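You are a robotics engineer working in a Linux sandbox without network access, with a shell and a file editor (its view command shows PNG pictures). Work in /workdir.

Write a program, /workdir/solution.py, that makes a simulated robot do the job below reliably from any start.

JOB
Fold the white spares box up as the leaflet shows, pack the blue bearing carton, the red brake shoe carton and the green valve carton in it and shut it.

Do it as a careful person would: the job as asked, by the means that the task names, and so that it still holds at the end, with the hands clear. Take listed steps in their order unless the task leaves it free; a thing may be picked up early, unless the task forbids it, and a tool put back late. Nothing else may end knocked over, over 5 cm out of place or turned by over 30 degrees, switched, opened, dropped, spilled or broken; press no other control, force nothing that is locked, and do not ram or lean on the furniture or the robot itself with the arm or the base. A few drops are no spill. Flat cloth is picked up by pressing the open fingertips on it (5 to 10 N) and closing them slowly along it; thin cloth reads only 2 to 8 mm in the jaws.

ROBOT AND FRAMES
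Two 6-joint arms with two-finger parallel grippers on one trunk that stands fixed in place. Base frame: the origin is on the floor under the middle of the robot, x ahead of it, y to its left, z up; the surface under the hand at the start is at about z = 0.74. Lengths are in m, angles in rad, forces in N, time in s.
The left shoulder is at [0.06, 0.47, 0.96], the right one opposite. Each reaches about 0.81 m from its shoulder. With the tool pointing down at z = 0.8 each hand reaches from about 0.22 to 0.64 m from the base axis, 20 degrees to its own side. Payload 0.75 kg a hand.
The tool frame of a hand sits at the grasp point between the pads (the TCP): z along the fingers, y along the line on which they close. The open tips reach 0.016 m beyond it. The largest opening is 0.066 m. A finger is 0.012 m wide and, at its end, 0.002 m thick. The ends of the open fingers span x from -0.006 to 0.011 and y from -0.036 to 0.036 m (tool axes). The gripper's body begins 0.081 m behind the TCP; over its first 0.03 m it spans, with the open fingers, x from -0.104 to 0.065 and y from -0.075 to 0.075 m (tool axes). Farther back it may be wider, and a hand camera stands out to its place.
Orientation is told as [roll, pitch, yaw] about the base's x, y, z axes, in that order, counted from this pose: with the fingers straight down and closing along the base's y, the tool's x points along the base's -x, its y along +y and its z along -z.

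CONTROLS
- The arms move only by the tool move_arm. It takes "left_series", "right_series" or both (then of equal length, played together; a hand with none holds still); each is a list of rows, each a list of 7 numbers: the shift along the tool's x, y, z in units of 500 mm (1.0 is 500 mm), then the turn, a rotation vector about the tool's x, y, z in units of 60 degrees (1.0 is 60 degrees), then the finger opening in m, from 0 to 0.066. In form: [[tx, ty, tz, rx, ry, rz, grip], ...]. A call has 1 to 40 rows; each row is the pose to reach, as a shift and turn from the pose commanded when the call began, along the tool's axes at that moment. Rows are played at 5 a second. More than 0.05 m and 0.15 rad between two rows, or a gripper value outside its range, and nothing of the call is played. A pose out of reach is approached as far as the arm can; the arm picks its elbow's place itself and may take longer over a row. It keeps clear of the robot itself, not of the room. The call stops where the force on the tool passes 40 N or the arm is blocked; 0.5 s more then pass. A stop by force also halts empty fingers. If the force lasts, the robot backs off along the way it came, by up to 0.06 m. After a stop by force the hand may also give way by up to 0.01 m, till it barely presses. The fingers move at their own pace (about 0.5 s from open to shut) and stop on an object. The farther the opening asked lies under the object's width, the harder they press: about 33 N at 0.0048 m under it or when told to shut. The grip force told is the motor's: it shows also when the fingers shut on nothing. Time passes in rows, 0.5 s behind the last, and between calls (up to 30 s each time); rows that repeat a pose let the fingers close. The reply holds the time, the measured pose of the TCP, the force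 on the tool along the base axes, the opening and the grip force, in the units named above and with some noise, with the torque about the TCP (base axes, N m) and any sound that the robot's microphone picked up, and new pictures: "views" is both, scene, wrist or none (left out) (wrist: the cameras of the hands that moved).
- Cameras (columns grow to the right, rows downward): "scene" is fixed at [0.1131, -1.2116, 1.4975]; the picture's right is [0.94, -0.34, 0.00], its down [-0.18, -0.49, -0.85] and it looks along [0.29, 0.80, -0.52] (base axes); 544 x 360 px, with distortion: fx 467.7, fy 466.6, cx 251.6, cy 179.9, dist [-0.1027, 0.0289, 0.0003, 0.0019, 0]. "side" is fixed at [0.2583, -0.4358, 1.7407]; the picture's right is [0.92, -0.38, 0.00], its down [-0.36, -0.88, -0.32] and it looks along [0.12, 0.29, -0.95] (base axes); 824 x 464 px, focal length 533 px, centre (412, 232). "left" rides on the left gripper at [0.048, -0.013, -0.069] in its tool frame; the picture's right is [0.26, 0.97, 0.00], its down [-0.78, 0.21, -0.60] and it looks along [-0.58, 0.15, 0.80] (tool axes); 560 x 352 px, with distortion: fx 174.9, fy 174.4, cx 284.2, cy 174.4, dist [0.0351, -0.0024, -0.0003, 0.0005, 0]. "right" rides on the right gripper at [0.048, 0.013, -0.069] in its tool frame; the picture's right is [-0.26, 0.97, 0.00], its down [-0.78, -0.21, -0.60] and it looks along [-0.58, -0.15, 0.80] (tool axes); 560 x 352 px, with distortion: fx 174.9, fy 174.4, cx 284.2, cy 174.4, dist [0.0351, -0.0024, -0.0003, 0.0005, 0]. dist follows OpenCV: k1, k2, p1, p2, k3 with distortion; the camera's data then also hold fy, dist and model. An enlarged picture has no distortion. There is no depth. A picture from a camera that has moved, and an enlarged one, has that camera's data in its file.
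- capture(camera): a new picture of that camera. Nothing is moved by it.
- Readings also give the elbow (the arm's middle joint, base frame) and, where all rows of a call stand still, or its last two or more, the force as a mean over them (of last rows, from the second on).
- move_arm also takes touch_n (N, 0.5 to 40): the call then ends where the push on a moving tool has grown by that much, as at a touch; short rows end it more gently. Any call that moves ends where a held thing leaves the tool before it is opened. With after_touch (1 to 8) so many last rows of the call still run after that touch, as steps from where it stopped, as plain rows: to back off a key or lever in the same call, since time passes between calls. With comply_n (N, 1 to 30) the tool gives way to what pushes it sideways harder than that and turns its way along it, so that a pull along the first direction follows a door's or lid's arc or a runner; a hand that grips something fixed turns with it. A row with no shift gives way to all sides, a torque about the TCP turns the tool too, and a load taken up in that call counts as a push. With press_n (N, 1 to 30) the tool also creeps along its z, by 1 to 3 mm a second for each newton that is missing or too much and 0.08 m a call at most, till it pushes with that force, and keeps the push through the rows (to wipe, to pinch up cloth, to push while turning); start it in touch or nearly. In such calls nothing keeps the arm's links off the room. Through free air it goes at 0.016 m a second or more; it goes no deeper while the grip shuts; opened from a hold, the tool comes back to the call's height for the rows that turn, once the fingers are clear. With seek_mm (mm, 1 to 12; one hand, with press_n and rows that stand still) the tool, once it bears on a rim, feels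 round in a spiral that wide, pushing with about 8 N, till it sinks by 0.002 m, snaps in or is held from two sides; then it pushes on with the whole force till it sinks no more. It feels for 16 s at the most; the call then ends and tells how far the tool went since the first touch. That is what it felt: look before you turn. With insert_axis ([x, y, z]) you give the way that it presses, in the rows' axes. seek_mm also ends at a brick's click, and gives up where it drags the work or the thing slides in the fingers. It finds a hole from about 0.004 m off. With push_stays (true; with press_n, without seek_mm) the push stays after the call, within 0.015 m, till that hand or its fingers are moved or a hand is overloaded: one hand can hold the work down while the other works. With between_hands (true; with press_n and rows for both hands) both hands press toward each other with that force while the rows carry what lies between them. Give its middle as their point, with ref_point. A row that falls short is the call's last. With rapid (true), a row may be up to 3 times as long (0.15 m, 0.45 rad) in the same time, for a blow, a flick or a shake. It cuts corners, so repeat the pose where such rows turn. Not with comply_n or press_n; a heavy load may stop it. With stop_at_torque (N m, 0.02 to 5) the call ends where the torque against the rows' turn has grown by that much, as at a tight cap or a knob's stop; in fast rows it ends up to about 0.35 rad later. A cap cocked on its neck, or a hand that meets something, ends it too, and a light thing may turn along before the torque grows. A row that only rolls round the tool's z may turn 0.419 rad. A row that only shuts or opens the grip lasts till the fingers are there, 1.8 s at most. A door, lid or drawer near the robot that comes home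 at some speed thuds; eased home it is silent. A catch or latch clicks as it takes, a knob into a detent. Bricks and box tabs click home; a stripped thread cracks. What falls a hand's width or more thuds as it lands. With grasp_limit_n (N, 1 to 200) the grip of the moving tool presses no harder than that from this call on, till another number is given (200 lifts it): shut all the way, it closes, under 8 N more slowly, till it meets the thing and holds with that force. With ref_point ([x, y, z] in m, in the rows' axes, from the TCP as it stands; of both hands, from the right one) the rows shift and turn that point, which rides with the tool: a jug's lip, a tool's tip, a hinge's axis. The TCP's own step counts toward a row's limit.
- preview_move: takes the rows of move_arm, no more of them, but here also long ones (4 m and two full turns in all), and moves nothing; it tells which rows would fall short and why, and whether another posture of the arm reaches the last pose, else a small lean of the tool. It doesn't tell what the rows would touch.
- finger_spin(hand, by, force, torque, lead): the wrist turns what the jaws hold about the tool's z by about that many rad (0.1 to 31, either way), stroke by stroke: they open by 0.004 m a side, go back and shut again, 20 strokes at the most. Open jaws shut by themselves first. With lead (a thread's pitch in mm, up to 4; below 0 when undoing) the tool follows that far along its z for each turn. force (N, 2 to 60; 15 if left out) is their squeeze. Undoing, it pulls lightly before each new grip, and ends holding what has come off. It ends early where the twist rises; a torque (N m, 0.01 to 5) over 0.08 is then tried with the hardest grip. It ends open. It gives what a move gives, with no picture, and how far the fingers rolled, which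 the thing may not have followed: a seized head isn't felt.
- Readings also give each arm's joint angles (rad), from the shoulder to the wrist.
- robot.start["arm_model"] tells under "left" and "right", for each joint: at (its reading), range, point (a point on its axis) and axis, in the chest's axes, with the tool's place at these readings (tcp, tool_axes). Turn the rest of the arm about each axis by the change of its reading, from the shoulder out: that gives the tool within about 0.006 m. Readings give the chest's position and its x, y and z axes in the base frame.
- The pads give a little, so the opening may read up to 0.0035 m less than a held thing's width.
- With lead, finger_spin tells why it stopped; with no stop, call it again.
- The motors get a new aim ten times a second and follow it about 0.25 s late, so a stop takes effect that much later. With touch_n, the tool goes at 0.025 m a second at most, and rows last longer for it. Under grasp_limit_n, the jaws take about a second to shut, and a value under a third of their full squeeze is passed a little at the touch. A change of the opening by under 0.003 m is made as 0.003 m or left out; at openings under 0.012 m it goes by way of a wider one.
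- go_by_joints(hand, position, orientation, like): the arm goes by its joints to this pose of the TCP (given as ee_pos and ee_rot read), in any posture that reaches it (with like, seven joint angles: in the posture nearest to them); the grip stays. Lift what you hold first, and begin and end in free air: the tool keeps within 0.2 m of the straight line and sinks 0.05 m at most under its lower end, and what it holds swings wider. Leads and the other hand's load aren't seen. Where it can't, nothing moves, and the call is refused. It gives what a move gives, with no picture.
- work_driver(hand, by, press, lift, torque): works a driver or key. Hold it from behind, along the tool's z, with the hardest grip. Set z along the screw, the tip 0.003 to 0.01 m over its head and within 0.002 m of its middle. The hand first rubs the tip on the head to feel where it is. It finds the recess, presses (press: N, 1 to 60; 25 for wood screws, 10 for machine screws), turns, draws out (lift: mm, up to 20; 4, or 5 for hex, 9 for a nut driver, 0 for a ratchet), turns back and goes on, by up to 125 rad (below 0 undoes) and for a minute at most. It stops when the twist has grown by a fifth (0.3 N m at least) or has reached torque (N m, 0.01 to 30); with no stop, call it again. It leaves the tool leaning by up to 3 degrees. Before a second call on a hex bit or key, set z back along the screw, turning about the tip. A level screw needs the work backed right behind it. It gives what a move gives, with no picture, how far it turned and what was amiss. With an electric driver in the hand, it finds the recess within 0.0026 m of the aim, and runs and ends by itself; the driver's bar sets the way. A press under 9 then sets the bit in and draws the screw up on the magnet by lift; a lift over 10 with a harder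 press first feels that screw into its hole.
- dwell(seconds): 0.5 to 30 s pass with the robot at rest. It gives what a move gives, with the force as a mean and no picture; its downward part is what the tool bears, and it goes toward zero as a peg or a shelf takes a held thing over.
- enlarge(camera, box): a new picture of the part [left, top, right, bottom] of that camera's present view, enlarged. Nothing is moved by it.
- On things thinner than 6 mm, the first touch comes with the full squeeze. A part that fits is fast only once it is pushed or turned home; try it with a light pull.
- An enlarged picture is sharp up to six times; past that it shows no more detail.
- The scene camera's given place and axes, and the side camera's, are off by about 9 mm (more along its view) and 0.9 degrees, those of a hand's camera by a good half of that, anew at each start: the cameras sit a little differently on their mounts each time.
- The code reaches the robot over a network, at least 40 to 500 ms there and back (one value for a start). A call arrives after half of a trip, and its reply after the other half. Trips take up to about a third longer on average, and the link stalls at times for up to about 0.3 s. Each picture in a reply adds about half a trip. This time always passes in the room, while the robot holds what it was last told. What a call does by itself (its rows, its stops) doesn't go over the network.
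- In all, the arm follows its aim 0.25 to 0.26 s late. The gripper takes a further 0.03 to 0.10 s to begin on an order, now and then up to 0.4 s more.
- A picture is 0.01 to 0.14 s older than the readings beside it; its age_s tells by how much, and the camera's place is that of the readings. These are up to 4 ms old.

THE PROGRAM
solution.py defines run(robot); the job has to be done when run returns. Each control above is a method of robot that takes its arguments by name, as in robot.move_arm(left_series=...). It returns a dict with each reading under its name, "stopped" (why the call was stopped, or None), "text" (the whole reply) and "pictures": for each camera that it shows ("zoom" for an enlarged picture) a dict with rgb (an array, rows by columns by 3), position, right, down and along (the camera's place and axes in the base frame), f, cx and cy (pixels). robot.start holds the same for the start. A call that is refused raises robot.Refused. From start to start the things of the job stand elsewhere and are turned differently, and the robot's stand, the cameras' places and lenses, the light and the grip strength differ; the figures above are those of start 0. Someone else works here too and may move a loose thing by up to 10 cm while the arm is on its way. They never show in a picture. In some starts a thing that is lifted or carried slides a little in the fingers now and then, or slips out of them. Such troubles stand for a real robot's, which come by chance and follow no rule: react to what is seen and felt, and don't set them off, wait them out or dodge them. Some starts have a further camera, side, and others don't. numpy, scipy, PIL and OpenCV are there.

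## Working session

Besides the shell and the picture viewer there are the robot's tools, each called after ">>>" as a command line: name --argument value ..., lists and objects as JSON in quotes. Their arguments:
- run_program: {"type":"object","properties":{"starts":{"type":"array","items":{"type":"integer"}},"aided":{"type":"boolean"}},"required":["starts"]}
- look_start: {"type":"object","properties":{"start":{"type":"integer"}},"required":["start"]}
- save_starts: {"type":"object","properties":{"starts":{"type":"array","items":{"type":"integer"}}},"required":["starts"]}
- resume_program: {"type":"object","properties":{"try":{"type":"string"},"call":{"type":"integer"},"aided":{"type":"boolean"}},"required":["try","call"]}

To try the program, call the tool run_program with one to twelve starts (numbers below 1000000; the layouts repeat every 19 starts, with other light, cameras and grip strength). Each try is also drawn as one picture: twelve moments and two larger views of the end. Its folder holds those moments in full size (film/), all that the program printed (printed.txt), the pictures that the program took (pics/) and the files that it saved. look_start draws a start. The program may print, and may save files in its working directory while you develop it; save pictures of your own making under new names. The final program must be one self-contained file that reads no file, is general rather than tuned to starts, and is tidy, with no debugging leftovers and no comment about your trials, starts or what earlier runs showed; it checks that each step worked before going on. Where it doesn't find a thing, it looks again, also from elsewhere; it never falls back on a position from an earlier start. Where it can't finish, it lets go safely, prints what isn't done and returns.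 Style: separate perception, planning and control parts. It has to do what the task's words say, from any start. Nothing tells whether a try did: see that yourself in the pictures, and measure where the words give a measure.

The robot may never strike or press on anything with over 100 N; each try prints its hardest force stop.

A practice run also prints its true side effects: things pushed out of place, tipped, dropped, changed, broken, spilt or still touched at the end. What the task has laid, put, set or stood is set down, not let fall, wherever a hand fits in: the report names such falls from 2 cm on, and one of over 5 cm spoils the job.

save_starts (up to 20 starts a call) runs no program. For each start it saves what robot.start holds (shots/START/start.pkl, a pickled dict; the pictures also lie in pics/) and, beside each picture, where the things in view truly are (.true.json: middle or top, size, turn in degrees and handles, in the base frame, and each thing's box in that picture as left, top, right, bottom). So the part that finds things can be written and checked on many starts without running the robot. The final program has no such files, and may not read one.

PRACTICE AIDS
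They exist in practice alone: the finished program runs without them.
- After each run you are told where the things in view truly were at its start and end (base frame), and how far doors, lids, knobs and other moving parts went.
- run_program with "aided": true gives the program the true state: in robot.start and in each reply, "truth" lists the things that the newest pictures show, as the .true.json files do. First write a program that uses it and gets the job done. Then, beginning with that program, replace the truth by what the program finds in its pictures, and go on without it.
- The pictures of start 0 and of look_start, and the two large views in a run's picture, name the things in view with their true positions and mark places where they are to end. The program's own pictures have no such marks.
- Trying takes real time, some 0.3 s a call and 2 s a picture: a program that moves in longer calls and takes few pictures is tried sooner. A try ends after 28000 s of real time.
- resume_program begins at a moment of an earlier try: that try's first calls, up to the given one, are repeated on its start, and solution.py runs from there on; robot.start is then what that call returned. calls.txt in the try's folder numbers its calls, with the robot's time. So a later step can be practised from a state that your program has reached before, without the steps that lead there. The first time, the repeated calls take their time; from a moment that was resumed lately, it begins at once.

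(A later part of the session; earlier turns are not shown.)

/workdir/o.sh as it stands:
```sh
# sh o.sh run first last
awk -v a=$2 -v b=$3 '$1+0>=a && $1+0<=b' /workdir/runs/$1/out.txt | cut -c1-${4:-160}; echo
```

```bash
cd /workdir; sh o.sh 079_start405 55 135 200 | head -90
```

```text
56 t80 r(1 -57 41) e(1 3 -3) g0.0/18
57 t81 r(-1 -59 44) e(-1 1 -0) g0.0/18
59 t84 r(-3 -62 2) e(-3 -2 0) g0.0/18
60 t86 r(-112 -200 3) e(-4 -2 1) g0.0/17 box 0.428 -0.165 13.4
61 t88 r(-107 -199 90) e(1 -1 6) g0.0/18
65  LOOK False 0/272 err(-23.3 -69.2 -13.8)
65  LOOK False 0/272 err(-23.3 -69.2 -13.8)
65  LOOK True 271/279 err(-1.2 -0.9 -0.2)
66 t98 r(-4 -60 47) e(-4 -0 3) g0.0/18
68 t101 r(-0 -61 3) e(-0 -1 1) g0.0/19
69 t102 r(-58 -119 3) e(-6 0 2) g0.0/18 box 0.408 -0.204 12.8
70 t104 r(-53 -120 86) e(-1 -1 2) g0.0/18
74  LOOK False 18/271 err(-2.8 -30.4 -13.1)
74  LOOK False 18/271 err(-2.8 -30.4 -13.1)
74  LOOK True 259/270 err(-1.3 -0.8 -0.2)
75 t115 l(-1 168 42) e(-1 2 -3) g0.0/18 r(-5 -109 48) e(-5 1 4) g0.0/16
77 t118 l(3 167 4) e(3 1 1) g0.0/18 r(-4 -110 2) e(-4 0 1) g0.0/16
78 t119 l(27 132 4) e(-1 -1 1) g0.0/18 r(-35 -136 2) e(-2 -1 1) g0.0/16 box 0.411 -0.232 5.2
79 t121 l(32 133 84) e(3 -0 -1) g0.0/18 r(-33 -136 85) e(0 -0 1) g0.0/16
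83  LOOK True 252/261 err(-2.1 -0.7 -0.1)
84 t130 r(-126 -33 50) e(2 -3 0) g66.0/0
86 t134 r(-130 -33 -1) e(-3 -3 -2) g66.0/0
87 t135 r(-126 -33 -0) e(-2 -3 -1) g55.3/11
88 t137 r(-111 -28 17) e(2 2 -6) g41.7/0 box 0.418 -0.230 4.1 ns 7
89 t140 r(-116 -29 33) e(2 1 1) g66.0/0 box 0.421 -0.229 3.9
90 t142 r(-127 -30 102) e(0 0 2) g66.0/0
91  FLAT True 126/127 near side
95  LOOK True 262/270 err(-2.0 -0.9 -0.2) ns 5/7 nfe 0/0 nbe 1/0
96 t153 r(-128 -32 53) e(-0 -2 3) g66.0/0
98 t156 r(-129 -32 -0) e(-2 -2 -2) g65.8/0
99 t158 r(-125 -32 0) e(-1 -2 -1) g55.4/11
100 t160 r(-112 -27 20) e(2 3 -3) g48.8/13 box 0.431 -0.226 2.8 ns 51
101 t162 r(-118 -30 34) e(0 -0 2) g65.6/0 ns 21
102 t164 r(-127 -30 102) e(1 -0 2) g65.6/0
103  FLAT True 108/110 near side
107  LOOK True 249/260 err(-1.7 -0.8 -0.3) ns 21/21 nfe 0/0 nbe 0/0
109  LOOK True 360/375 err(-1.8 -0.5 -0.3) ns 21/21 nfe 0/0 nbe 0/0
110 t181 l(2 165 45) e(2 -1 -0) g0.0/16 r(-1 -111 44) e(-1 -1 1) g0.0/18
112 t183 l(0 166 4) e(0 0 1) g0.0/16 r(-3 -110 2) e(-3 0 1) g0.0/18
113 t185 l(-16 162 4) e(3 3 1) g0.0/17 r(-34 -116 2) e(-2 1 1) g0.0/18 box 0.414 -0.232 1.5
114 t186 l(-18 159 81) e(1 1 -4) g0.0/16 r(-30 -115 85) e(2 3 2) g0.0/18
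118  LOOK True 251/259 err(-1.6 -0.5 -0.1)
119 t196 r(-140 -31 55) e(1 -1 3) g66.0/0
121 t198 r(-131 -28 6) e(2 2 1) g43.0/0
122 t201 r(-106 -29 38) e(2 1 2) g7.8/12 box 0.431 -0.233 1.4 tilt 2 ns 52
123 t202 r(-105 -29 38) e(2 1 2) g7.8/11 box 0.431 -0.233 1.4 tilt 2
124 t208 r(-105 -29 37) e(3 1 2) g7.3/11 box 0.432 -0.233 1.2 tilt 2
125 t212 r(-69 -27 26) e(3 3 6) g4.9/6 box 0.423 -0.231 1.7 ns 136
126 t228 ns 137 nfe -4 nbe -4
127 t232 r(-102 -29 99) e(2 1 -2) g40.5/0 box 0.415 -0.233 1.5 ns 82 nfe -1 nbe -1
131  LOOK True 290/298 err(-1.5 -0.4 -0.3) ns 82/82 nfe 0/-1 nbe -1/-1
132 t242 r(129 -28 47) e(1 2 -3) g66.0/0
134 t246 r(127 -30 -1) e(-0 0 -2) g64.3/0 F30
135 t247 r(126 -30 -1) e(2 -0 -2) g55.6/11
```

View /workdir/runs/079_start405/film.png

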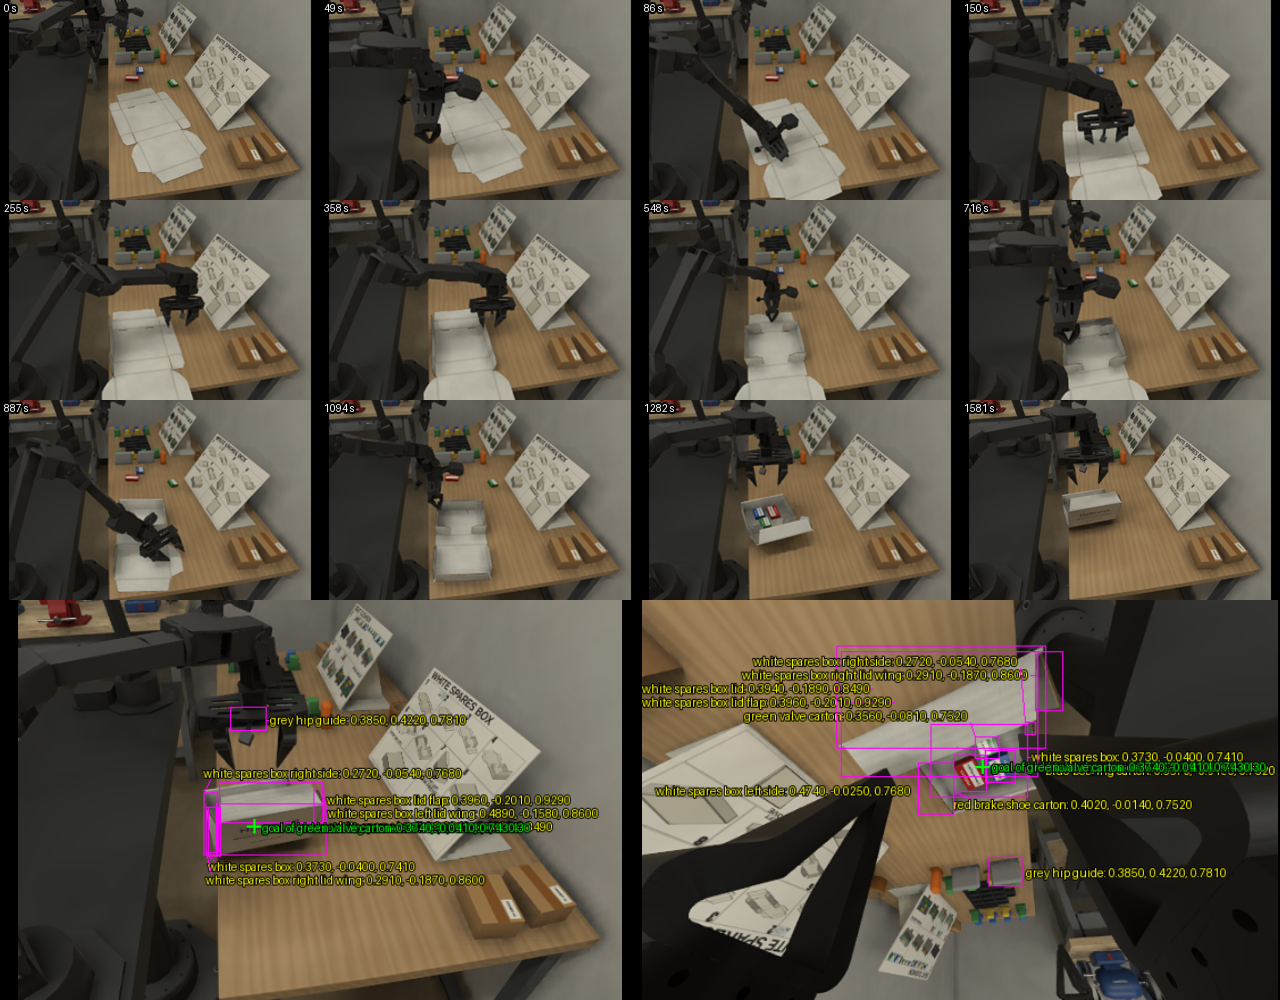

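```bash
cd /workdir; sh o.sh 079_start405 370 440 200
```

```text
370 t778 l(45 78 27) e(5 0 8) g8.8/11 r(-73 73 54) e(2 -5 -2) g0.0/16 F31 inner 99 ns 89 top 81 heard: click, click
371 t780 l(44 79 28) e(4 1 8) g19.9/0 inner 96 top 84
372 t782 r(-74 73 53) e(1 -5 -3) g0.0/16 F36 inner 93 top 88
373 t786 r(-74 -102 100) e(1 -2 0) g0.0/16 fs 89
374 t790 l(40 80 114) e(0 -0 -1) g66.0/0
378  LOOK True 261/276 err(-1.9 -0.0 0.3) front 90/90 top 86/87 inner 94/92 ns 80/89
379 t801 r(-115 -9 81) e(1 1 1) g66.0/0
381 t803 r(-100 -9 17) e(5 1 1) g2.0/23 box 0.379 -0.088 10.4 tilt 10
382 t807 r(-118 -9 98) e(1 1 -2) g39.9/0 box 0.426 -0.111 -5.5
386  LOOK True 304/326 err(-0.3 0.8 -0.2) ns 80/90
387 t816 r(-120 -224 51) e(-1 2 1) g60.0/0
389 t820 r(-121 -226 -0) e(-2 -0 -1) g59.8/0
390 t822 r(-117 -226 -0) e(-1 -0 -1) g49.0/11 F22
391 t824 r(-104 -222 18) e(2 4 -3) g41.0/9 F24 box 0.437 -0.109 -5.5 nw 47
392 t826 r(-113 -224 34) e(-0 1 2) g66.0/0 nw 20
393 t828 r(-118 -224 100) e(2 2 1) g60.0/0
394  FLAT True 122/145 near wing
398  LOOK True 291/323 err(-1.7 1.0 0.1) ns 78/90 nw 21/20
399 t839 r(-130 -224 48) e(2 2 -1) g66.0/0
401 t841 r(-120 -223 5) e(3 3 1) g38.9/0
402 t844 r(-99 -222 33) e(4 4 3) g7.1/13 box 0.455 -0.110 -5.4 tilt 2 nw 52 fw 2
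403 t845 r(-98 -222 33) e(4 4 3) g7.1/13 box 0.455 -0.110 -5.3 tilt 2
404 t851 r(-98 -222 34) e(4 4 4) g6.0/12 box 0.455 -0.109 -5.4 tilt 2 nw 56
405 t854 r(-70 -223 19) e(2 3 2) g2.0/23 box 0.438 -0.108 -5.1 nw 146
407 t867 r(-98 -224 102) e(3 2 1) g39.9/0 nw 87
411  LOOK True 299/327 err(-0.5 1.0 0.0) ns 78/90 nw 87/87
412 t877 r(118 -226 50) e(-1 -0 0) g60.0/0
414 t881 r(119 -226 -1) e(0 -0 -2) g59.0/0 F28
415 t882 r(116 -226 -1) e(1 -0 -2) g49.3/11
416 t884 r(101 -228 15) e(-5 -2 -6) g35.9/0 box 0.433 -0.110 -5.9 fw 4
417 t887 r(114 -224 34) e(1 2 2) g66.0/0
418 t889 r(119 -224 99) e(-0 2 -1) g60.0/0
419  FLAT True 97/106 far wing
423  LOOK True 298/323 err(-0.1 1.0 -0.2) ns 78/90 nfe 87/90 fw 3/4
425  LOOK True 418/457 err(-0.4 1.2 -0.3) ns 78/90 nfe 86/90 fw 4/4
426 t903 r(119 -230 49) e(-0 -4 -1) g60.0/0
428 t907 r(118 -227 -1) e(-1 -1 -2) g59.8/0 F28
429 t908 r(116 -227 -0) e(0 -1 -2) g52.9/11
430 t910 r(109 -228 11) e(1 -2 -11) g46.2/0 box 0.432 -0.108 -7.8 fw 7 STOP stopped in row 6 (right hand): the force on the tool passed its limit at 40 N (the readings are from after the
431 t912 r(110 -228 12) e(1 0 1) g58.1/0
432 t913 r(95 -228 78) e(2 -1 -1) g66.0/0
433 t915 r(68 -242 136) e(1 -3 -2) g66.0/0
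434 t916 r(68 -243 134) e(0 -1 -3) g66.0/0
435 t918 r(53 -244 201) e(2 -2 0) g66.0/0
439  LOOK True 321/346 err(-0.1 0.5 -0.1) ns 78/89 nfe 86/90 fw 8/7
```

```bash
cd /workdir; sh o.sh 079_start405 525 550 200; sh o.sh 079_start405 620 690 220
```

```text
525  LOOK True 419/466 err(-0.4 1.4 -0.2) flap 87/85 ns 79/91 nfe 86/90
527  LOOK True 497/549 err(-0.6 1.1 -0.2) flap 88/85 ns 79/91 nfe 86/90 nbe 91/88
528 t1108 r(-115 -11 78) e(2 -1 -2) g66.0/0
530 t1110 r(-102 -12 14) e(2 -2 -2) g2.0/23 box 0.426 -0.113 -5.2 tilt 12 top 86
531 t1114 r(-119 -11 98) e(2 -1 -2) g39.9/0 box 0.372 -0.086 11.3
535  LOOK True 250/262 err(-0.6 0.9 -0.3) ns 79/91 nfe 85/90 nbe 92/88
536 t1125 l(30 97 82) e(0 2 -1) g8.7/0
538 t1128 l(32 80 50) e(2 -0 -4) g11.1/6
539 t1130 r(-96 -226 69) e(1 2 -0) g66.0/0
541 t1132 r(-95 -185 12) e(2 2 -0) g29.9/0
542 t1138 r(-95 -74 106) e(2 -3 -1) g2.0/23 box 0.373 -0.088 11.3 tilt 1 back 88 nw 91 lid 3
543 t1146 box 0.373 -0.088 11.3 tilt 1
544 t1151 r(-98 -128 212) e(-0 0 1) g29.9/0 nw 87 lid 0
545 t1153 l(32 111 111) e(2 1 -2) g8.7/0
546 t1157 back 40
549  LOOK True 323/345 err(0.8 1.2 -0.2) back 39/40 ns 80/91 nfe 84/90
550 t1162 l(1 396 269) e(2 2 -1) g65.6/0

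620 t1270 l(33 16 107) e(-1 2 -5) g50.7/0
621 t1273 l(-1 396 269) e(-1 1 -1) g65.6/0
622 t1276 r(-20 14 227) e(0 -1 -3) g66.0/0
624  INSIDE green (-23 -38 1) blue (-34 31 -0) red (29 19 -0)
628  LOOK True 315/332 err(-0.0 1.3 -0.2) back 39/40 ns 81/91 nfe 84/90
629 t1285 l(-1 94 81) e(-1 -1 -2) g8.3/0
631 t1288 l(2 80 50) e(2 0 -4) g10.4/4
632 t1292 r(1 -291 102) e(1 1 0) g0.0/18
633 t1297 r(1 -81 100) e(1 2 -0) g0.0/18 back 88 lid 3
634 t1300 r(2 -67 69) e(2 1 6) g61.9/3 F26 nbe 92 back 91 lid 40 fbe 92
635 t1303 l(-2 124 121) e(-2 3 -5) g0.0/18 box 0.375 -0.083 12.4 nbe 96 nw 85 fbe 95 blue [0.336, -0.059, 0.752] 102.0 red [0.401, -0.057, 0.752] -78.0 green [0.361, -0.124, 0.752] 102.0
636 t1305 r(6 -61 60) e(6 3 9) g66.0/4 box 0.375 -0.072 12.4 blue [0.336, -0.048, 0.752] 103.0 red [0.402, -0.047, 0.752] -78.0 green [0.362, -0.114, 0.752] 102.0
637 t1307 l(1 80 102) e(1 2 -1) g0.0/18
638 t1309 l(-10 59 97) e(-10 -4 2) g0.0/18 nw 82
639 t1311 l(-12 63 65) e(-12 -6 3) g0.0/18 r(11 -56 59) e(11 4 19) g66.0/4 F35 box 0.378 -0.066 12.4 blue [0.339, -0.043, 0.752] 103.0 red [0.405, -0.041, 0.752] -78.0 green [0.365, -0.109, 0.752] 102.0
640 t1313 l(-1 114 81) e(-1 1 -2) g0.0/18
641 t1314 r(13 -56 60) e(13 4 27) g64.4/0 STOP stopped in row 3 (right hand): the force on the tool passed its limit at 40 N (the readings are from after the
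642 t1315 r(12 -57 60) e(-1 -2 0) g64.3/0 lid 37
643 t1317 r(8 -94 114) e(-3 0 0) g64.3/0 box 0.373 -0.041 11.3 ns 90 back 61 nw 80 lid 23 blue [0.334, -0.017, 0.752] 101.0 red [0.4, -0.017, 0.752] -79.0 green [0.358, -0.083, 0.752] 101.0
644 t1319 r(-19 -110 173) e(-1 0 -0) g64.3/0
645 t1320 l(-1 115 81) e(-1 1 -1) g12.1/0
646 t1322 l(-3 154 131) e(-2 1 -2) g24.0/0 nbe 90 back 54 lid 22
647 t1324 l(-19 183 190) e(-4 1 -1) g36.0/0 fbe 90
648 t1327 box 0.371 -0.042 9.9 back 45 lid 20
651  LOOK False 16/223 err(2.8 -44.9 1.4) back 89/45 lid 92/20 ns 81/90 nfe 84/90 nw 88/80
651  LOOK False 16/223 err(2.8 -44.9 1.4) back 89/45 lid 92/20 ns 81/90 nfe 84/90 nw 88/80
651  LOOK True 323/349 err(0.3 0.7 -0.2) back 44/45 lid 22/20 ns 80/90 nfe 84/90 nw 88/80
652 t1348 r(-110 -13 78) e(5 -3 -2) g64.3/0
654 t1351 r(-100 -8 20) e(4 2 4) g2.2/23 box 0.375 -0.041 9.6 tilt 7 blue [0.335, -0.015, 0.758] 100.0 tilt 7 red [0.401, -0.017, 0.766] -81.0 tilt 7 green [0.357, -0.082, 0.76] 99.0 tilt 7
655 t1354 r(-115 -10 101) e(3 0 1) g40.1/0 box 0.373 -0.086 10.1 back 40 lid 18 blue [0.333, -0.06, 0.752] 101.0 red [0.399, -0.06, 0.752] -80.0 green [0.357, -0.126, 0.752] 100.0
659  LOOK False 204/384 err(-0.1 1.1 0.8) back 44/40 lid 22/18 ns 80/89 nfe 84/90 nw 88/80
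659  LOOK False 204/384 err(-0.1 1.1 0.8) back 44/40 lid 22/18 ns 80/89 nfe 84/90 nw 88/80
659  LOOK False 204/384 err(-0.1 1.1 0.8) back 44/40 lid 22/18 ns 80/89 nfe 84/90 nw 88/80
659  LOOK False 204/384 err(-0.1 1.1 0.8) back 44/40 lid 22/18 ns 80/89 nfe 84/90 nw 88/80
661  LOOK False 301/619 err(0.1 0.8 0.5) back 44/40 lid 22/18 ns 80/89 nfe 84/90 nw 88/80
661  LOOK False 301/619 err(0.1 0.8 0.5) back 44/40 lid 22/18 ns 80/89 nfe 84/90 nw 88/80
661  LOOK False 304/619 err(0.1 0.8 0.5) back 44/40 lid 22/18 ns 80/89 nfe 84/90 nw 88/80
661  LOOK False 304/619 err(0.1 0.8 0.5) back 44/40 lid 22/18 ns 80/89 nfe 84/90 nw 88/80
663  LOOK True 516/717 err(-0.9 1.1 -0.5) ns 81/89 nfe 84/90 nw 87/80
664 t1375 l(4 97 85) e(4 2 1) g7.5/0
666 t1378 l(3 78 54) e(3 -2 0) g6.0/0
667 t1381 r(-2 -286 103) e(-2 5 2) g0.0/16
668 t1388 r(-1 -76 85) e(-1 2 -1) g30.3/0 back 87 lid 25
669 t1390 r(-0 -66 69) e(-0 3 7) g61.7/2 F28 nbe 91 back 91 lid 40 fbe 91
670 t1393 l(1 121 124) e(1 -1 -2) g0.0/18 box 0.378 -0.083 10.7 inner 94 top 85 nbe 95 fbe 95 blue [0.338, -0.059, 0.752] 101.0 red [0.404, -0.058, 0.752] -79.0 green [0.362, -0.124, 0.752] 100.0
671 t1395 r(6 -61 63) e(6 4 11) g66.0/1 F24 box 0.378 -0.074 10.6 blue [0.339, -0.05, 0.752] 101.0 red [0.405, -0.049, 0.752] -79.0 green [0.363, -0.116, 0.752] 100.0
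672 t1396 l(2 78 103) e(2 -1 0) g0.0/18
673 t1399 l(-12 52 99) e(-12 -10 5) g0.0/18
674 t1400 l(-13 57 67) e(-13 -10 6) g0.0/18 r(11 -56 63) e(11 4 22) g66.1/1 F39 box 0.381 -0.069 10.6 nw 79 blue [0.342, -0.045, 0.752] 101.0 red [0.408, -0.044, 0.752] -79.0 green [0.366, -0.11, 0.752] 100.0
675 t1402 l(2 112 84) e(2 -2 0) g0.0/18 fbe 96
676 t1403 r(13 -55 63) e(13 5 31) g65.8/1 box 0.382 -0.067 11.0 STOP stopped in row 2 (right hand): the force on the tool passed its limit at 40 N (the readings are from after the
677 t1404 r(12 -56 64) e(-0 -1 0) g65.6/0 nbe 94 fbe 94
678 t1406 r(8 -92 117) e(-3 1 -0) g65.5/0 box 0.377 -0.041 9.3 back 62 lid 24 blue [0.338, -0.016, 0.752] 100.0 red [0.405, -0.017, 0.752] -80.0 green [0.361, -0.082, 0.752] 99.0
679 t1408 r(-19 -108 175) e(-1 0 -1) g65.5/0 lid 21
680 t1409 l(-0 112 85) e(-2 -0 0) g12.1/0
681 t1411 l(-3 152 135) e(-3 2 -2) g24.0/0 nbe 90 back 51
682 t1413 l(-18 179 194) e(-3 -1 -0) g36.0/0 fbe 90
683 t1416 box 0.375 -0.042 8.0 back 45 green [0.358, -0.083, 0.752] 97.0
686  LOOK False 11/225 err(-1.9 -44.3 1.6) back 89/45 lid 92/20 ns 81/89 nfe 84/90 nw 87/78
686  LOOK False 11/225 err(-1.9 -44.3 1.6) back 89/45 lid 92/20 ns 81/89 nfe 84/90 nw 87/78
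686  LOOK True 333/361 err(0.2 0.8 -0.1) back 44/45 lid 23/20 ns 80/89 nfe 84/90 nw 87/78
687 t1437 r(-113 -12 82) e(2 -2 2) g65.5/0
689 t1440 r(-101 -9 16) e(3 1 -1) g2.0/24 box 0.377 -0.043 7.9 tilt 7 blue [0.339, -0.017, 0.759] 98.0 tilt 7 red [0.404, -0.02, 0.766] -82.0 tilt 7 green [0.359, -0.084, 0.761] 97.0 tilt 7
690 t1443 r(-116 -10 98) e(3 -0 -2) g40.1/0 box 0.371 -0.085 10.1 back 42 lid 19 blue [0.333, -0.061, 0.752] 100.0 red [0.398, -0.06, 0.752] -79.0 green [0.356, -0.127, 0.752] 99.0
```

```bash
cd /workdir; sh o.sh 079_start405 498 524 200; cat src/dev.py; cat tools/tucks.py
```

```text
498  LOOK True 290/316 err(-0.8 0.8 -0.1) flap 27/30 ns 77/89
500  LOOK True 405/454 err(-0.4 1.1 -0.3) flap 27/30 ns 77/89
502  LOOK True 485/535 err(-0.2 0.9 -0.3) flap 28/30 ns 76/89
503 t1051 r(-119 -14 75) e(1 -4 -4) g65.8/0
505 t1054 r(-102 -9 18) e(3 1 2) g2.0/23 box 0.439 -0.097 -9.0 tilt 15 ns 91
506 t1057 r(-122 -8 97) e(3 2 -2) g39.9/0 box 0.425 -0.116 -6.1
510  LOOK True 316/343 err(0.6 0.9 -0.3) ns 78/91 nfe 86/90
511 t1068 r(-22 -319 52) e(-2 1 -3) g66.0/0
513 t1071 r(-24 -307 4) e(-4 3 -1) g38.9/0
514 t1073 r(-18 -291 27) e(2 1 2) g3.9/7 box 0.430 -0.113 -6.0 lid 3 fbe 88 flap 68
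515 t1074 r(-18 -291 28) e(2 1 2) g3.7/7
516 t1076 r(-18 -291 28) e(2 1 3) g2.0/23 box 0.430 -0.116 -5.9 flap 75
517 t1079 r(-17 -266 16) e(3 2 1) g2.0/23 box 0.435 -0.109 -6.8 lid 1 flap 144
518 t1088 nbe 88
519 t1092 r(-18 -292 100) e(2 1 -1) g39.9/0 box 0.427 -0.114 -5.7 flap 85
523  LOOK True 302/323 err(-0.2 0.9 -0.1) flap 86/85 ns 79/91 nfe 86/90



def wrap(a): return (a+np.pi)%(2*np.pi)-np.pi
import pickle,builtins,time as _time
np.set_printoptions(suppress=True,linewidth=200)
def print(*a,**k):
    with open('out.txt','a') as f: builtins.print(*a,**k,file=f)
def dump(name,x):
    with open(name,'ab') as f: pickle.dump(x,f)
NAMES={'right back ear':'near back ear','right side':'near side','back wall':'back','right lid wing':'near wing','right front ear':'near front ear','lid':'lid','front wall':'front','left back ear':'far back ear','left side':'far side','left lid wing':'far wing','left front ear':'far front ear','inner wall':'inner','wall top':'top','lid flap':'flap'}
short=lambda n: ''.join(w[0] for w in n.split()) if ' ' in n else n
_Rig=Rig
T0=_time.time()
class Rig(_Rig):
    quiet=False
    def __init__(s,robot):
        global RIG; RIG=s
        _Rig.__init__(s,robot); s.n=0; s.ang={}; s.B=np.eye(4); s.shown={}; s.things={}; s.npic=0
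        s.truth(robot.start)
    def truth(s,r):
        T=r.get('truth') or []; A=[];W=[];b=None
        for t in T:
            s.things[t['name']]=t
            if t['name']=='white spares box': b=t; A.append(0); W.append(complex(*t['centre'][:2]))
            elif t['name'][17:] in NAMES: s.ang[NAMES[t['name'][17:]]]=t['now']*DEG
        PV={'back wall':-81.5j,'front wall':81.5j,'right side':-101.5,'left side':101.5}
        for t in T:
            if t['name'][17:] in PV: A.append(PV[t['name'][17:]]*MM); W.append(complex(*t['pivot'][:2]))
        if b:
            A=np.array(A);W=np.array(W); y0=(b['yaw']-180)*DEG
            yaw=wrap(y0+np.clip(wrap(np.angle(((W-W.mean())*np.conj(A-A.mean())).sum())-y0),-.5*DEG,.5*DEG)*(len(A)>2)); c=W.mean()-A.mean()*np.exp(1j*yaw)
            s.B=pose([c.real,c.imag,0.74],rot(EZ*yaw)); s.bs='box %.3f %.3f %.1f'%(c.real,c.imag,yaw/DEG)+(' tilt %s'%b['tilt'] if b['tilt'] else '')
    def view(s,hand,part=None):
        v=_Rig.view(s,hand,part); v.id=(hand if part is None else 'zoom',s.npic-1); v.hand=hand; v.sense=s.arms[hand].sense; v.wh=s.arms[hand].white; return v
    def call(s,name,**kw):
        r=_Rig.call(s,name,**kw); s.n+=1; s.t=r.get('time',getattr(s,'t',0)); s.truth(r); o=[]; s.npic+=name in('capture','enlarge')
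        for h,a in s.arms.items():
            if h+'_series' in kw and not s.quiet:
                Bi=inverse(BOX.pose if 'BOX' in globals() else s.B); f=lambda v:'(%s)'%' '.join('%.0f'%x for x in v)
                o+=[h[0]+f((Bi@a.tip)[:3,3]*1000),'e'+f(Bi[:3,:3]@(a.tip-a.wanted)[:3,3]*1000),'g%.1f/%.0f'%(a.opening*1000,a.squeeze)]+['F%.0f'%np.linalg.norm(a.force)]*int(np.linalg.norm(a.force)>22)
        if hasattr(s,'bs') and (np.abs(pose_gap(s.B,s.shown.get('B',np.eye(4)))*[1,1,1,0,0,.1]).max()>0.002 or 'tilt' in s.bs and r.get('truth')): o.append(s.bs); s.shown['B']=s.B
        for k,v in s.ang.items():
            if abs(v-s.shown.get(k,0))>1.4*DEG: o.append('%s %.0f'%(short(k),v/DEG)); s.shown[k]=v
        for k,t in s.things.items():
            if 'carton' in k and k.split()[0] in ('red','green','blue') and np.abs(np.array(t['centre'])-s.shown.get(k,0)).max()>0.0025:
                o.append('%s %s %s%s'%(k.split()[0],t['centre'],t['yaw'],' tilt %s'%t['tilt'] if t.get('tilt') else '')); s.shown[k]=np.array(t['centre'])
        if r.get('stopped'): o.append('STOP '+r['stopped'][:110])
        o+=[k+str(r[k]) for k in r if 'out of reach' in k]+[l for l in r.get('text','').split('\n') if 'heard' in l]
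        if o: print(s.n,'t%.0f'%s.t,*o)
        dump('log.pkl',dict(n=s.n,name=name,kw=kw,ang=dict(s.ang),B=s.B,wall=_time.time()-T0,cpu=_time.process_time(),arms={h:dict(aim=a.aim,wanted_q=a.wanted_q,q=a.q,sense=a.sense,push=a.push,grip=a.grip,trims=a.trims,white=a.white) for h,a in s.arms.items()},
            box=(BOX.pose,dict(BOX.angles)) if 'BOX' in globals() else None,reply={k:v for k,v in r.items() if k not in('pictures','truth')}))
        return r
def vrec(v): return dict(id=v.id,hand=v.hand,q=v.q,sense=v.sense,white=v.wh)
_fit_arms=fit_arms
def fit_arms(chains,sightings,place):
    box,m=_fit_arms(chains,sightings,place); g=pose_gap(box,RIG.B); RIG.gauge=box@inverse(RIG.B)
    print('CAL gauge',(g[:2]*1000).round(1),round(g[5]/DEG,2),[sum(s[0]==h for s in sightings) for h in HANDS],m.round(1))
    dump('sight.pkl',([(h,vrec(v),T,C) for h,v,T,C in sightings],place,RIG.B)); return box,m
_calibrate=calibrate
def calibrate(rig):
    rig.quiet=True; sh=_calibrate(rig); rig.quiet=False
    for h,a in rig.arms.items(): print('CAL',h,'tip',(a.chain.tip*1000).round(1),'mount',(a.chain.errors[18:21]*1000).round(1),'joints',(a.chain.errors[:6]/DEG).round(1),'wall %.0f cpu %.0f'%(_time.time()-T0,_time.process_time()))
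    dump('cal.pkl',({h:a.chain.__dict__ for h,a in rig.arms.items()},rig.gauge)); return sh
def perr(P):
    g=pose_gap(P,RIG.gauge@RIG.B); return 'err(%.1f %.1f %.1f)'%(g[0]*1000,g[1]*1000,g[5]/DEG) if RIG.ang else 'at(%.3f %.3f %.1f)'%(P[0,3],P[1,3],np.arctan2(P[1,0],P[0,0])/DEG)
_Box=Box
class Box(_Box):
    def __init__(s,*a):
        global BOX; _Box.__init__(s,*a); BOX=s
    def survey(s,worked=({},)):
        s.rig.quiet=True
        try: _Box.survey(s,worked)
        finally: s.rig.quiet=False
    def lies_flat(s,hand,worked):
        views=[s.rig.view(hand)]; sh=track(s.shape,views,outcomes({worked:range(0,60,4)})); ok=fits(sh,views,0.6,0)
        print(s.rig.n,' FLAT',ok,'%d/%d'%support(sh,views),worked); return ok
    def adopt(s,guess,views,worked=({},)):
        ok=_Box.adopt(s,guess,views,worked); R=s.rig
        dump('looks.pkl',dict(n=R.n,guess=(guess.pose,guess.angles),views=[vrec(v) for v in views],worked=worked,B=R.gauge@R.B,ang=dict(R.ang),out=(s.pose,s.angles),ok=ok))
        print(R.n,' LOOK',ok,'%d/%d'%support(s.shape,views),perr(s.pose),*['%s %.0f/%.0f'%(short(k),v/DEG,R.ang.get(k,0)/DEG) for k,v in s.angles.items() if k in worked[0] or R.ang and abs(v-R.ang.get(k,0))>3*DEG])
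        return ok
_fit_carton=fit_carton
def fit_carton(view,colour,near):
    c=_fit_carton(view,colour,near); t=[t for k,t in RIG.things.items() if k.startswith(colour) and 'carton' in k]
    dump('cartons.pkl',dict(n=RIG.n,view=vrec(view),colour=colour,near=near,t=t))
    print(RIG.n,' CARTON',colour,near.round(3)[:2],c and (c.size*1000,(apply(inverse(BOX.pose),c.spot)[:2]*1000).round())+(('err',((c.spot-apply(RIG.gauge,t[0]['centre']))[:2]*1000).round(1),round(float((np.arctan2(c.pose[1,0],c.pose[0,0])/DEG-t[0]['yaw']+90)%180-90))) if t else ()))
    return c
_contents=contents
def contents(view,place):
    c=_contents(view,place); dump('contents.pkl',dict(n=RIG.n,view=vrec(view),place=place))
    f=lambda v:(lambda L:'(%.0f %.0f %.0f)'%(L[0,3]*1000,L[1,3]*1000,np.arctan2(L[1,0],L[0,0])/DEG%180-90))(inverse(place)@v.pose)
    print(RIG.n,' INSIDE',*['%s %s'%(k,f(v)) for k,v in c[0].items()],*['by-%s %s'%(k[0],f(v)) for k,v in c[1].items()]); return c
def _wrap(name):
    f=getattr(Job,name)
    def g(s,*a):
        if 'RES' in globals():
            if not RES.get('on') and name!=RES['step']:
                if s.box is None: s.box=Box(s.rig,Shape(*RES['box']))
                s.place={'make_room':PACKING_PLACE,'turn_ears_in':EAR_PLACE}.get(name,s.place)
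                return
            RES['on']=True
        print('==',name,'call',s.rig.n,'wall %.0f cpu %.0f'%(_time.time()-T0,_time.process_time())); f(s,*a)
        if 'RES' in globals() and name==RES['last']: raise Trouble('practice ends')
    setattr(Job,name,g)
for _n in 'find_box raise_sides turn_ears_in raise_front make_room lock_front raise_lid pack shut'.split(): _wrap(_n)
_init=Rig.__init__
def _resumed(s,robot):
    if 'RES' not in globals(): return _init(s,robot)
    st=dict(RES['reply'],**robot.start); st.update(arm_model=RES['AM'],pictures={h:dict(position=[0,0,0],right=EX,down=EY,along=EZ) for h in HANDS}); robot.start.update(st)
    _init(s,robot); s.n=RES['n']; s.ang=RES['ang']; s.shown=dict(s.ang); s.B=RES['B']; s.gauge=RES['gauge']
    for h,a in s.arms.items(): a.chain.__dict__.update(RES['chains'][h]); a.__dict__.update(RES['arms'][h])
Rig.__init__=_resumed
exec(open('/workdir/tools/rp.py').read())
import logs
print('run  slope@near @bent @down @released @pressed | flap@near @bent @down @released @pressed')
for d in sorted(glob.glob('/workdir/runs/%s_*'%sys.argv[1])):
    L=logs.read(d); T=open(d+'/out.txt').read(); m=re.search(r'== shut call (\d+)',T)
    if not m: continue
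    for k,i in enumerate(i for i,e in enumerate(L) if e['n']>int(m[1]) and {'left_series','right_series'}<=set(e['kw']) and e['kw']['left_series'][-1][6]==0):
        S=L[i-2:i+3]; sl=lambda e:(e['ang']['back']+e['ang']['lid'])/DEG-90
        print(d[-3:],k,'inj' if k==0 and 'INJECT no' in T else '   ',*['%.0f'%sl(e) for e in S],'|',*['%.0f'%(e['ang']['flap']/DEG) for e in S])
```

```bash
cd /workdir; cat src/c_percept.py | sed -n 1,260p
```

```text
# ======================================================================================
# Perception
# ======================================================================================

WOOD_TINT = 0.63
CAMERA_PLAY = np.array([0.4 * MM] * 3 + [0.12 * DEG] * 3)
CELL = 3 * MM
GRID = np.stack(np.broadcast_arrays(np.arange(0.0, 0.85, CELL)[:, None], np.arange(-0.8, 0.6, CELL), TABLE), -1)


def disc(radius):
    return cv2.getStructuringElement(cv2.MORPH_ELLIPSE, (2 * radius + 1,) * 2)


def cells(points):
    """Column and row in the table's grid."""
    return ((points - GRID[0, 0]) / CELL)[..., 1::-1]


def white_of(picture):
    """The colour that a camera gives to white card, from a picture that shows some."""
    rgb = cv2.blur(np.float32(picture["rgb"]), (5, 5)).reshape(-1, 3)
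    rgb = rgb[rgb.max(1) < 248]
    white = np.median(rgb[rgb.min(1) >= np.percentile(rgb.min(1), 94)], 0)
    return white / white.mean()


class View:
    """A picture of a hand camera, with the camera's pose and the joint readings that go with it."""

    def __init__(self, picture, white, chain, q):
        self.lens, self.q = picture, q
        self.pose = self.reckoned = chain.camera_pose(q, chain.errors)
        self.rgb = np.float32(picture["rgb"] / white)
        smooth = cv2.GaussianBlur(self.rgb, (0, 0), 1.0)
        level = np.percentile(smooth.max(2), 90)
        self.rgb, self.smooth = self.rgb / level, smooth / level
        self.white = self.rgb[..., 2] - WOOD_TINT * self.rgb[..., 0]
        dark = cv2.morphologyEx(np.uint8(self.smooth.max(2) < 0.3), cv2.MORPH_OPEN, disc(3))
        self.clear = np.float32(1 - cv2.dilate(dark, disc(3)))

    def project(self, points, camera=None):
        """Pixels of points; those that the lens does not take in come to lie far outside the picture."""
        camera, lens = self.pose if camera is None else camera, self.lens
        local = (points - camera[:3, 3]) @ camera[:3, :3]
        x, y = (local[..., i] / np.maximum(local[..., 2], 1e-4) for i in (0, 1))
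        k1, k2, p1, p2, k3 = lens.get("dist", np.zeros(5))
        r2 = np.minimum(x * x + y * y, 4.0)
        gain = 1 + r2 * (k1 + r2 * (k2 + r2 * k3))
        x, y = x * gain + 2 * p1 * x * y + p2 * (r2 + 2 * x * x), y * gain + 2 * p2 * x * y + p1 * (r2 + 2 * y * y)
        pixels = np.stack([lens["cx"] + lens["f"] * x, lens["cy"] + lens.get("fy", lens["f"]) * y], -1) - 0.5
        return np.where(r2[..., None] < 4.0, pixels, -999.0)

    def part(self, points):
        """Left, top, right and bottom of the part of the picture that holds these points."""
        pixels = self.project(points)
        return np.clip([pixels.min(0), pixels.max(0)], 0, self.white.shape[::-1]).ravel().tolist()

    def flatten(self, image, height=0.0):
        """An image laid onto the table's grid, as if all that it shows lay at this height."""
        return pick(image, self.project(GRID + height * EZ))


def pick(image, pixels):
    """Values of an image at a two-dimensional array of pixels; zero outside it."""
    if not pixels.size:
        return np.zeros(pixels.shape[:2], np.float32)
    return cv2.remap(np.float32(image), np.float32(pixels), None, cv2.INTER_LINEAR)


def panel_features():
    """Bounding planes of every panel, which of them are cut edges, and points spread along all edges."""
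    planes = np.tile([0.0, 0.0, 1.0, -9.0], (len(PANELS), 10, 1))
    cut, samples = np.zeros(planes.shape[:2], bool), []
    for index, (name, panel) in enumerate(PANELS.items()):
        hinged = [other for other in PANELS.values() if other.parent == name or (other is panel and panel.parent)]
        planes[index, :2] = [0, 0, 1, -CARD], [0, 0, -1, 0]
        for side, (a, b) in enumerate(zip(panel.outline, np.roll(panel.outline, -1, 0)), 2):
            length, tangent = np.linalg.norm(b - a), unit(b - a)
            normal = cross(tangent, EZ)
            planes[index, side] = [*normal, -normal @ a]
            cut[index, side] = not any(abs(([a, b] - other.crease) @ other.outward).max() < MM for other in hinged)
            for run in np.linspace(3 * MM, length - 3 * MM, int(length / (7 * MM))):
                for face in (-1, 1, 0) if cut[index, side] else (-1, 1):
                    samples.append([index, face, *(a + run * tangent + face * CARD / 2 * EZ), *tangent])
    return planes, cut, np.array(samples)


class Shape:
    """The box at a given pose and given crease angles."""

    PLANES, CUT, SAMPLES = panel_features()
    CARRIES = {name: np.array([name in lineage(other) for other in PANELS]) for name in PANELS}

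    def __init__(self, place, angles):
        self.pose, self.angles = place, angles
        self.frames = np.array([place @ folded(name, angles) for name in PANELS])

    def bent(self, angles):
        return Shape(self.pose, {**self.angles, **angles})

    def corners(self):
        return [apply(frame, panel.outline) for frame, panel in zip(self.frames, PANELS.values())]

    def height(self):
        return np.vstack(self.corners())[:, 2].max() - TABLE

    def cast(self, eye, points):
        """Whether the rays from the eye through the points meet a white face, and at what share of the way."""
        normals = self.PLANES[..., :3] @ self.frames[:, :3, :3].transpose(0, 2, 1)
        height = np.einsum("psi,pi->ps", normals, eye - self.frames[:, :3, 3]) + self.PLANES[..., 3]
        rays = np.float32(points - eye).T
        white, nearest = np.zeros(len(points), bool), np.full(len(points), np.inf, np.float32)
        for normal, above, cut in zip(np.float32(normals), np.float32(height), self.CUT):
            rate = normal @ rays + np.float32(1e-12)
            share = -above[:, None] / rate
            entries = np.where(rate < 0, share, 0)
            entry = entries.max(0)
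            hit = (entry < np.where(rate < 0, np.inf, share).min(0)) & (entry < nearest)
            nearest[hit], white[hit] = entry[hit], ~cut[entries[:, hit].argmax(0)]
        return white, nearest


class Edges:
    """The edges of a shape that a view should show: steps from white card to something else, and dark cuts on white."""

    PROBES = np.array([-3.5, -0.4, 0.4, 3.5])
    TAPS = np.arange(-8, 9) / 2
    STEP = np.float32(-TAPS * np.exp(-TAPS ** 2 / 4) / 3.9)[None]
    LINE = np.float32((TAPS ** 2 / 2 - 1) * np.exp(-TAPS ** 2 / 4) / 3.4)[None]

    def __init__(self, shape, view, panels):
        self.view, eye = view, view.pose[:3, 3]
        samples = shape.SAMPLES[panels[shape.SAMPLES[:, 0].astype(int)]]
        panel, frames = samples[:, 0].astype(int), shape.frames[samples[:, 0].astype(int)]
        point = np.einsum("nij,nj->ni", frames[:, :3, :3], samples[:, 2:5]) + frames[:, :3, 3]
        tangent = np.einsum("nij,nj->ni", frames[:, :3, :3], samples[:, 5:])
        across = cross(tangent, point - eye)
        across /= np.linalg.norm(across, axis=1, keepdims=True)
        pixel = view.project(point)
        along = view.project(point + MM * tangent) - pixel
        normal = along[:, ::-1] * [1, -1] / (np.linalg.norm(along, axis=1, keepdims=True) + 1e-9)
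        scale = np.sum((view.project(point + MM * across) - pixel) * normal, 1) / MM
        keep = np.flatnonzero(pick(view.clear, pixel[:, None] + normal[:, None] * self.PROBES[:, None]).min(1) > 0.9)
        probes = point[keep, None] + (across[keep] / scale[keep, None])[:, None] * self.PROBES[:, None]
        white, share = (part.reshape(-1, 4) for part in shape.cast(eye, probes.reshape(-1, 3)))
        pattern = white @ [8, 4, 2, 1]
        usable = np.where(samples[keep, 1] == 0, pattern == 9, (pattern == 12) | (pattern == 3))
        usable &= share[:, 1:3].min(1) > 0.975
        keep, self.sign = keep[usable], (1 * white[:, 0] - white[:, 3])[usable]
        self.panel, self.point, self.pixel, self.normal = panel[keep], point[keep], pixel[keep], normal[keep]
        self.gradient = across[keep] * scale[keep, None]

    def match(self, reach):
        """How many pixels off each edge is found, and how distinct it is, from 0 to 1."""
        if not len(self.point):
            return np.zeros(0), np.zeros(0)
        offsets = np.arange(-reach - 4, reach + 4.1, 0.5)
        pixels = self.pixel[:, None] + self.normal[:, None] * offsets[:, None]
        profile, window = pick(self.view.white, pixels), np.ones((1, 11), np.uint8)
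        step = self.sign[:, None] * cv2.filter2D(profile, -1, self.STEP)
        line = 2 * cv2.filter2D(profile, -1, self.LINE - self.LINE.mean())
        clear = cv2.erode(pick(self.view.clear, pixels), window[:, :5])
        contrast = np.where(self.sign[:, None] == 0, line, step) * clear
        level = np.maximum(cv2.dilate(profile, window), 0.09)
        contrast, level, offsets = contrast[:, 8:-8], level[:, 8:-8], offsets[8:-8]
        peaks = (contrast[:, 1:-1] >= contrast[:, :-2]) & (contrast[:, 1:-1] > contrast[:, 2:])
        merit = peaks * (contrast / np.sqrt(level) * (1 - 0.4 * abs(offsets) / reach))[:, 1:-1]
        rows, best = np.arange(len(merit)), merit.argmax(1) + 1
        before, peak, after = (contrast[rows, best + i] for i in (-1, 0, 1))
        fine = 0.25 * (after - before) / np.maximum(2 * peak - before - after, 1e-6)
        distinct = (merit.max(1) > 0) * np.clip(peak / level[rows, best] * 5 - 1, 0, 1)
        return offsets[best] + np.clip(fine, -0.25, 0.25), distinct

    def found(self):
        return self.match(2.0)[1]


EVERY_PANEL = np.ones(len(PANELS), bool)


def carried_by(names):
    """Which panels turn with any of these."""
    return np.any([Shape.CARRIES[name] for name in names] + [~EVERY_PANEL], 0)


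def refine(shape, views, reaches, place_spread, angle_spread, camera_spread, panels=EVERY_PANEL):
    """Fit the box's place and crease angles, and the poses of the views, to the edges that the views show.

    The spreads tell how far each may be off. Gives the new shape and the last normal matrix; views change in place.
    """
    names = list(angle_spread)
    spread = np.r_[place_spread, list(angle_spread.values()), np.tile(camera_spread, len(views))]
    moved, first = np.zeros(len(spread)), 3 + len(names)
    for reach in reaches:
        rows, misses, trust = [], [], []
        for number, view in enumerate(views):
            edges = Edges(shape, view, panels)
            row = np.zeros((len(edges.point), len(spread)))
            row[:, :2] = edges.gradient[:, :2]
            row[:, 2] = cross(edges.point - shape.pose[:3, 3], edges.gradient)[:, 2]
            for column, name in enumerate(names, 3):
                crease = shape.frames[list(PANELS).index(name)] @ PANELS[name].frame()
                turn = -cross(edges.point - crease[:3, 3], edges.gradient) @ crease[:3, 1]
                row[:, column] = turn * shape.CARRIES[name][edges.panel]
            lever = edges.point - view.pose[:3, 3]
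            row[:, first + 6 * number:][:, :6] = -np.c_[edges.gradient, cross(lever, edges.gradient)]
            miss, distinct = edges.match(reach)
            rows, misses, trust = rows + [row], misses + [miss], trust + [distinct]
        rows, misses, trust = np.vstack(rows), np.concatenate(misses), np.concatenate(trust)
        step = np.zeros(len(spread))
        for noise in np.geomspace(reach, max(0.6, reach / 6), 6):
            weights = trust / (noise ** 2 + (misses - rows @ step) ** 2) / 3
            normal = rows.T @ (rows * weights[:, None])
            step = np.linalg.solve(normal + np.diag(spread ** -2.0), rows.T @ (weights * misses) - moved / spread ** 2)
        moved += step
        shape = Shape(nudged(shape.pose, np.r_[step[:2], 0, 0, 0, step[2]]),
                      {**shape.angles, **{name: shape.angles[name] + change for name, change in zip(names, step[3:])}})
        for view, change in zip(views, step[first:].reshape(-1, 6)):
            view.pose = nudged(view.pose, change)
    return shape, normal


def support(shape, views, panels=EVERY_PANEL):
    """How many of the shape's edge points the views bear out, and how many they should."""
    found = np.concatenate([Edges(shape, view, panels).found() for view in views])
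    return found.sum(), len(found)


def search_table(shape, views):
    """The shape moved to where on the whole table its silhouette fits the views best."""
    def whiteness(view):
        red, _, blue = view.smooth.transpose(2, 0, 1)
        return np.clip((blue / (red + 0.02) - 0.83) / 0.08, -1, 1) * view.clear * np.clip(red / 0.7, 0, 1)

    maps = [view.flatten(whiteness(view)) for view in views]
    middle = np.round(cells(shape.pose[:3, 3])).astype(int)
    half, best = int(0.39 / CELL), (-np.inf, shape.pose)
    for yaw in np.arange(-60, 61, 3) * DEG:
        place = pose(GRID[middle[1], middle[0]], rot(EZ * yaw))
        corners, score = Shape(place, shape.angles).corners(), 0
        for view, evidence in zip(views, maps):
            eye, inside = view.pose[:3, 3], np.zeros((2 * half + 1,) * 2, np.uint8)
            for points in corners:
                shadow = eye + (points - eye) * (eye[2] - TABLE) / np.maximum(eye[2] - points[:, 2:], 0.03)
                cv2.fillConvexPoly(inside, np.int32(np.round(cells(shadow) - middle + half)), 1)
            score = score + cv2.filter2D(evidence, -1, np.float32(3.0 * inside - 2.0 * cv2.dilate(inside, disc(6))),
                                         borderType=cv2.BORDER_CONSTANT)
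        row, column = np.unravel_index(score.argmax(), score.shape)
        if score.max() > best[0]:
            best = score.max(), pose(GRID[row, column], place[:3, :3])
    return Shape(best[1], shape.angles)


def track(shape, views, outcomes):
    """The shape fitted to the views, after work that may have left the creases at any of these sets of angles."""
    moving = carried_by(outcomes[0])
    for view in views:
```

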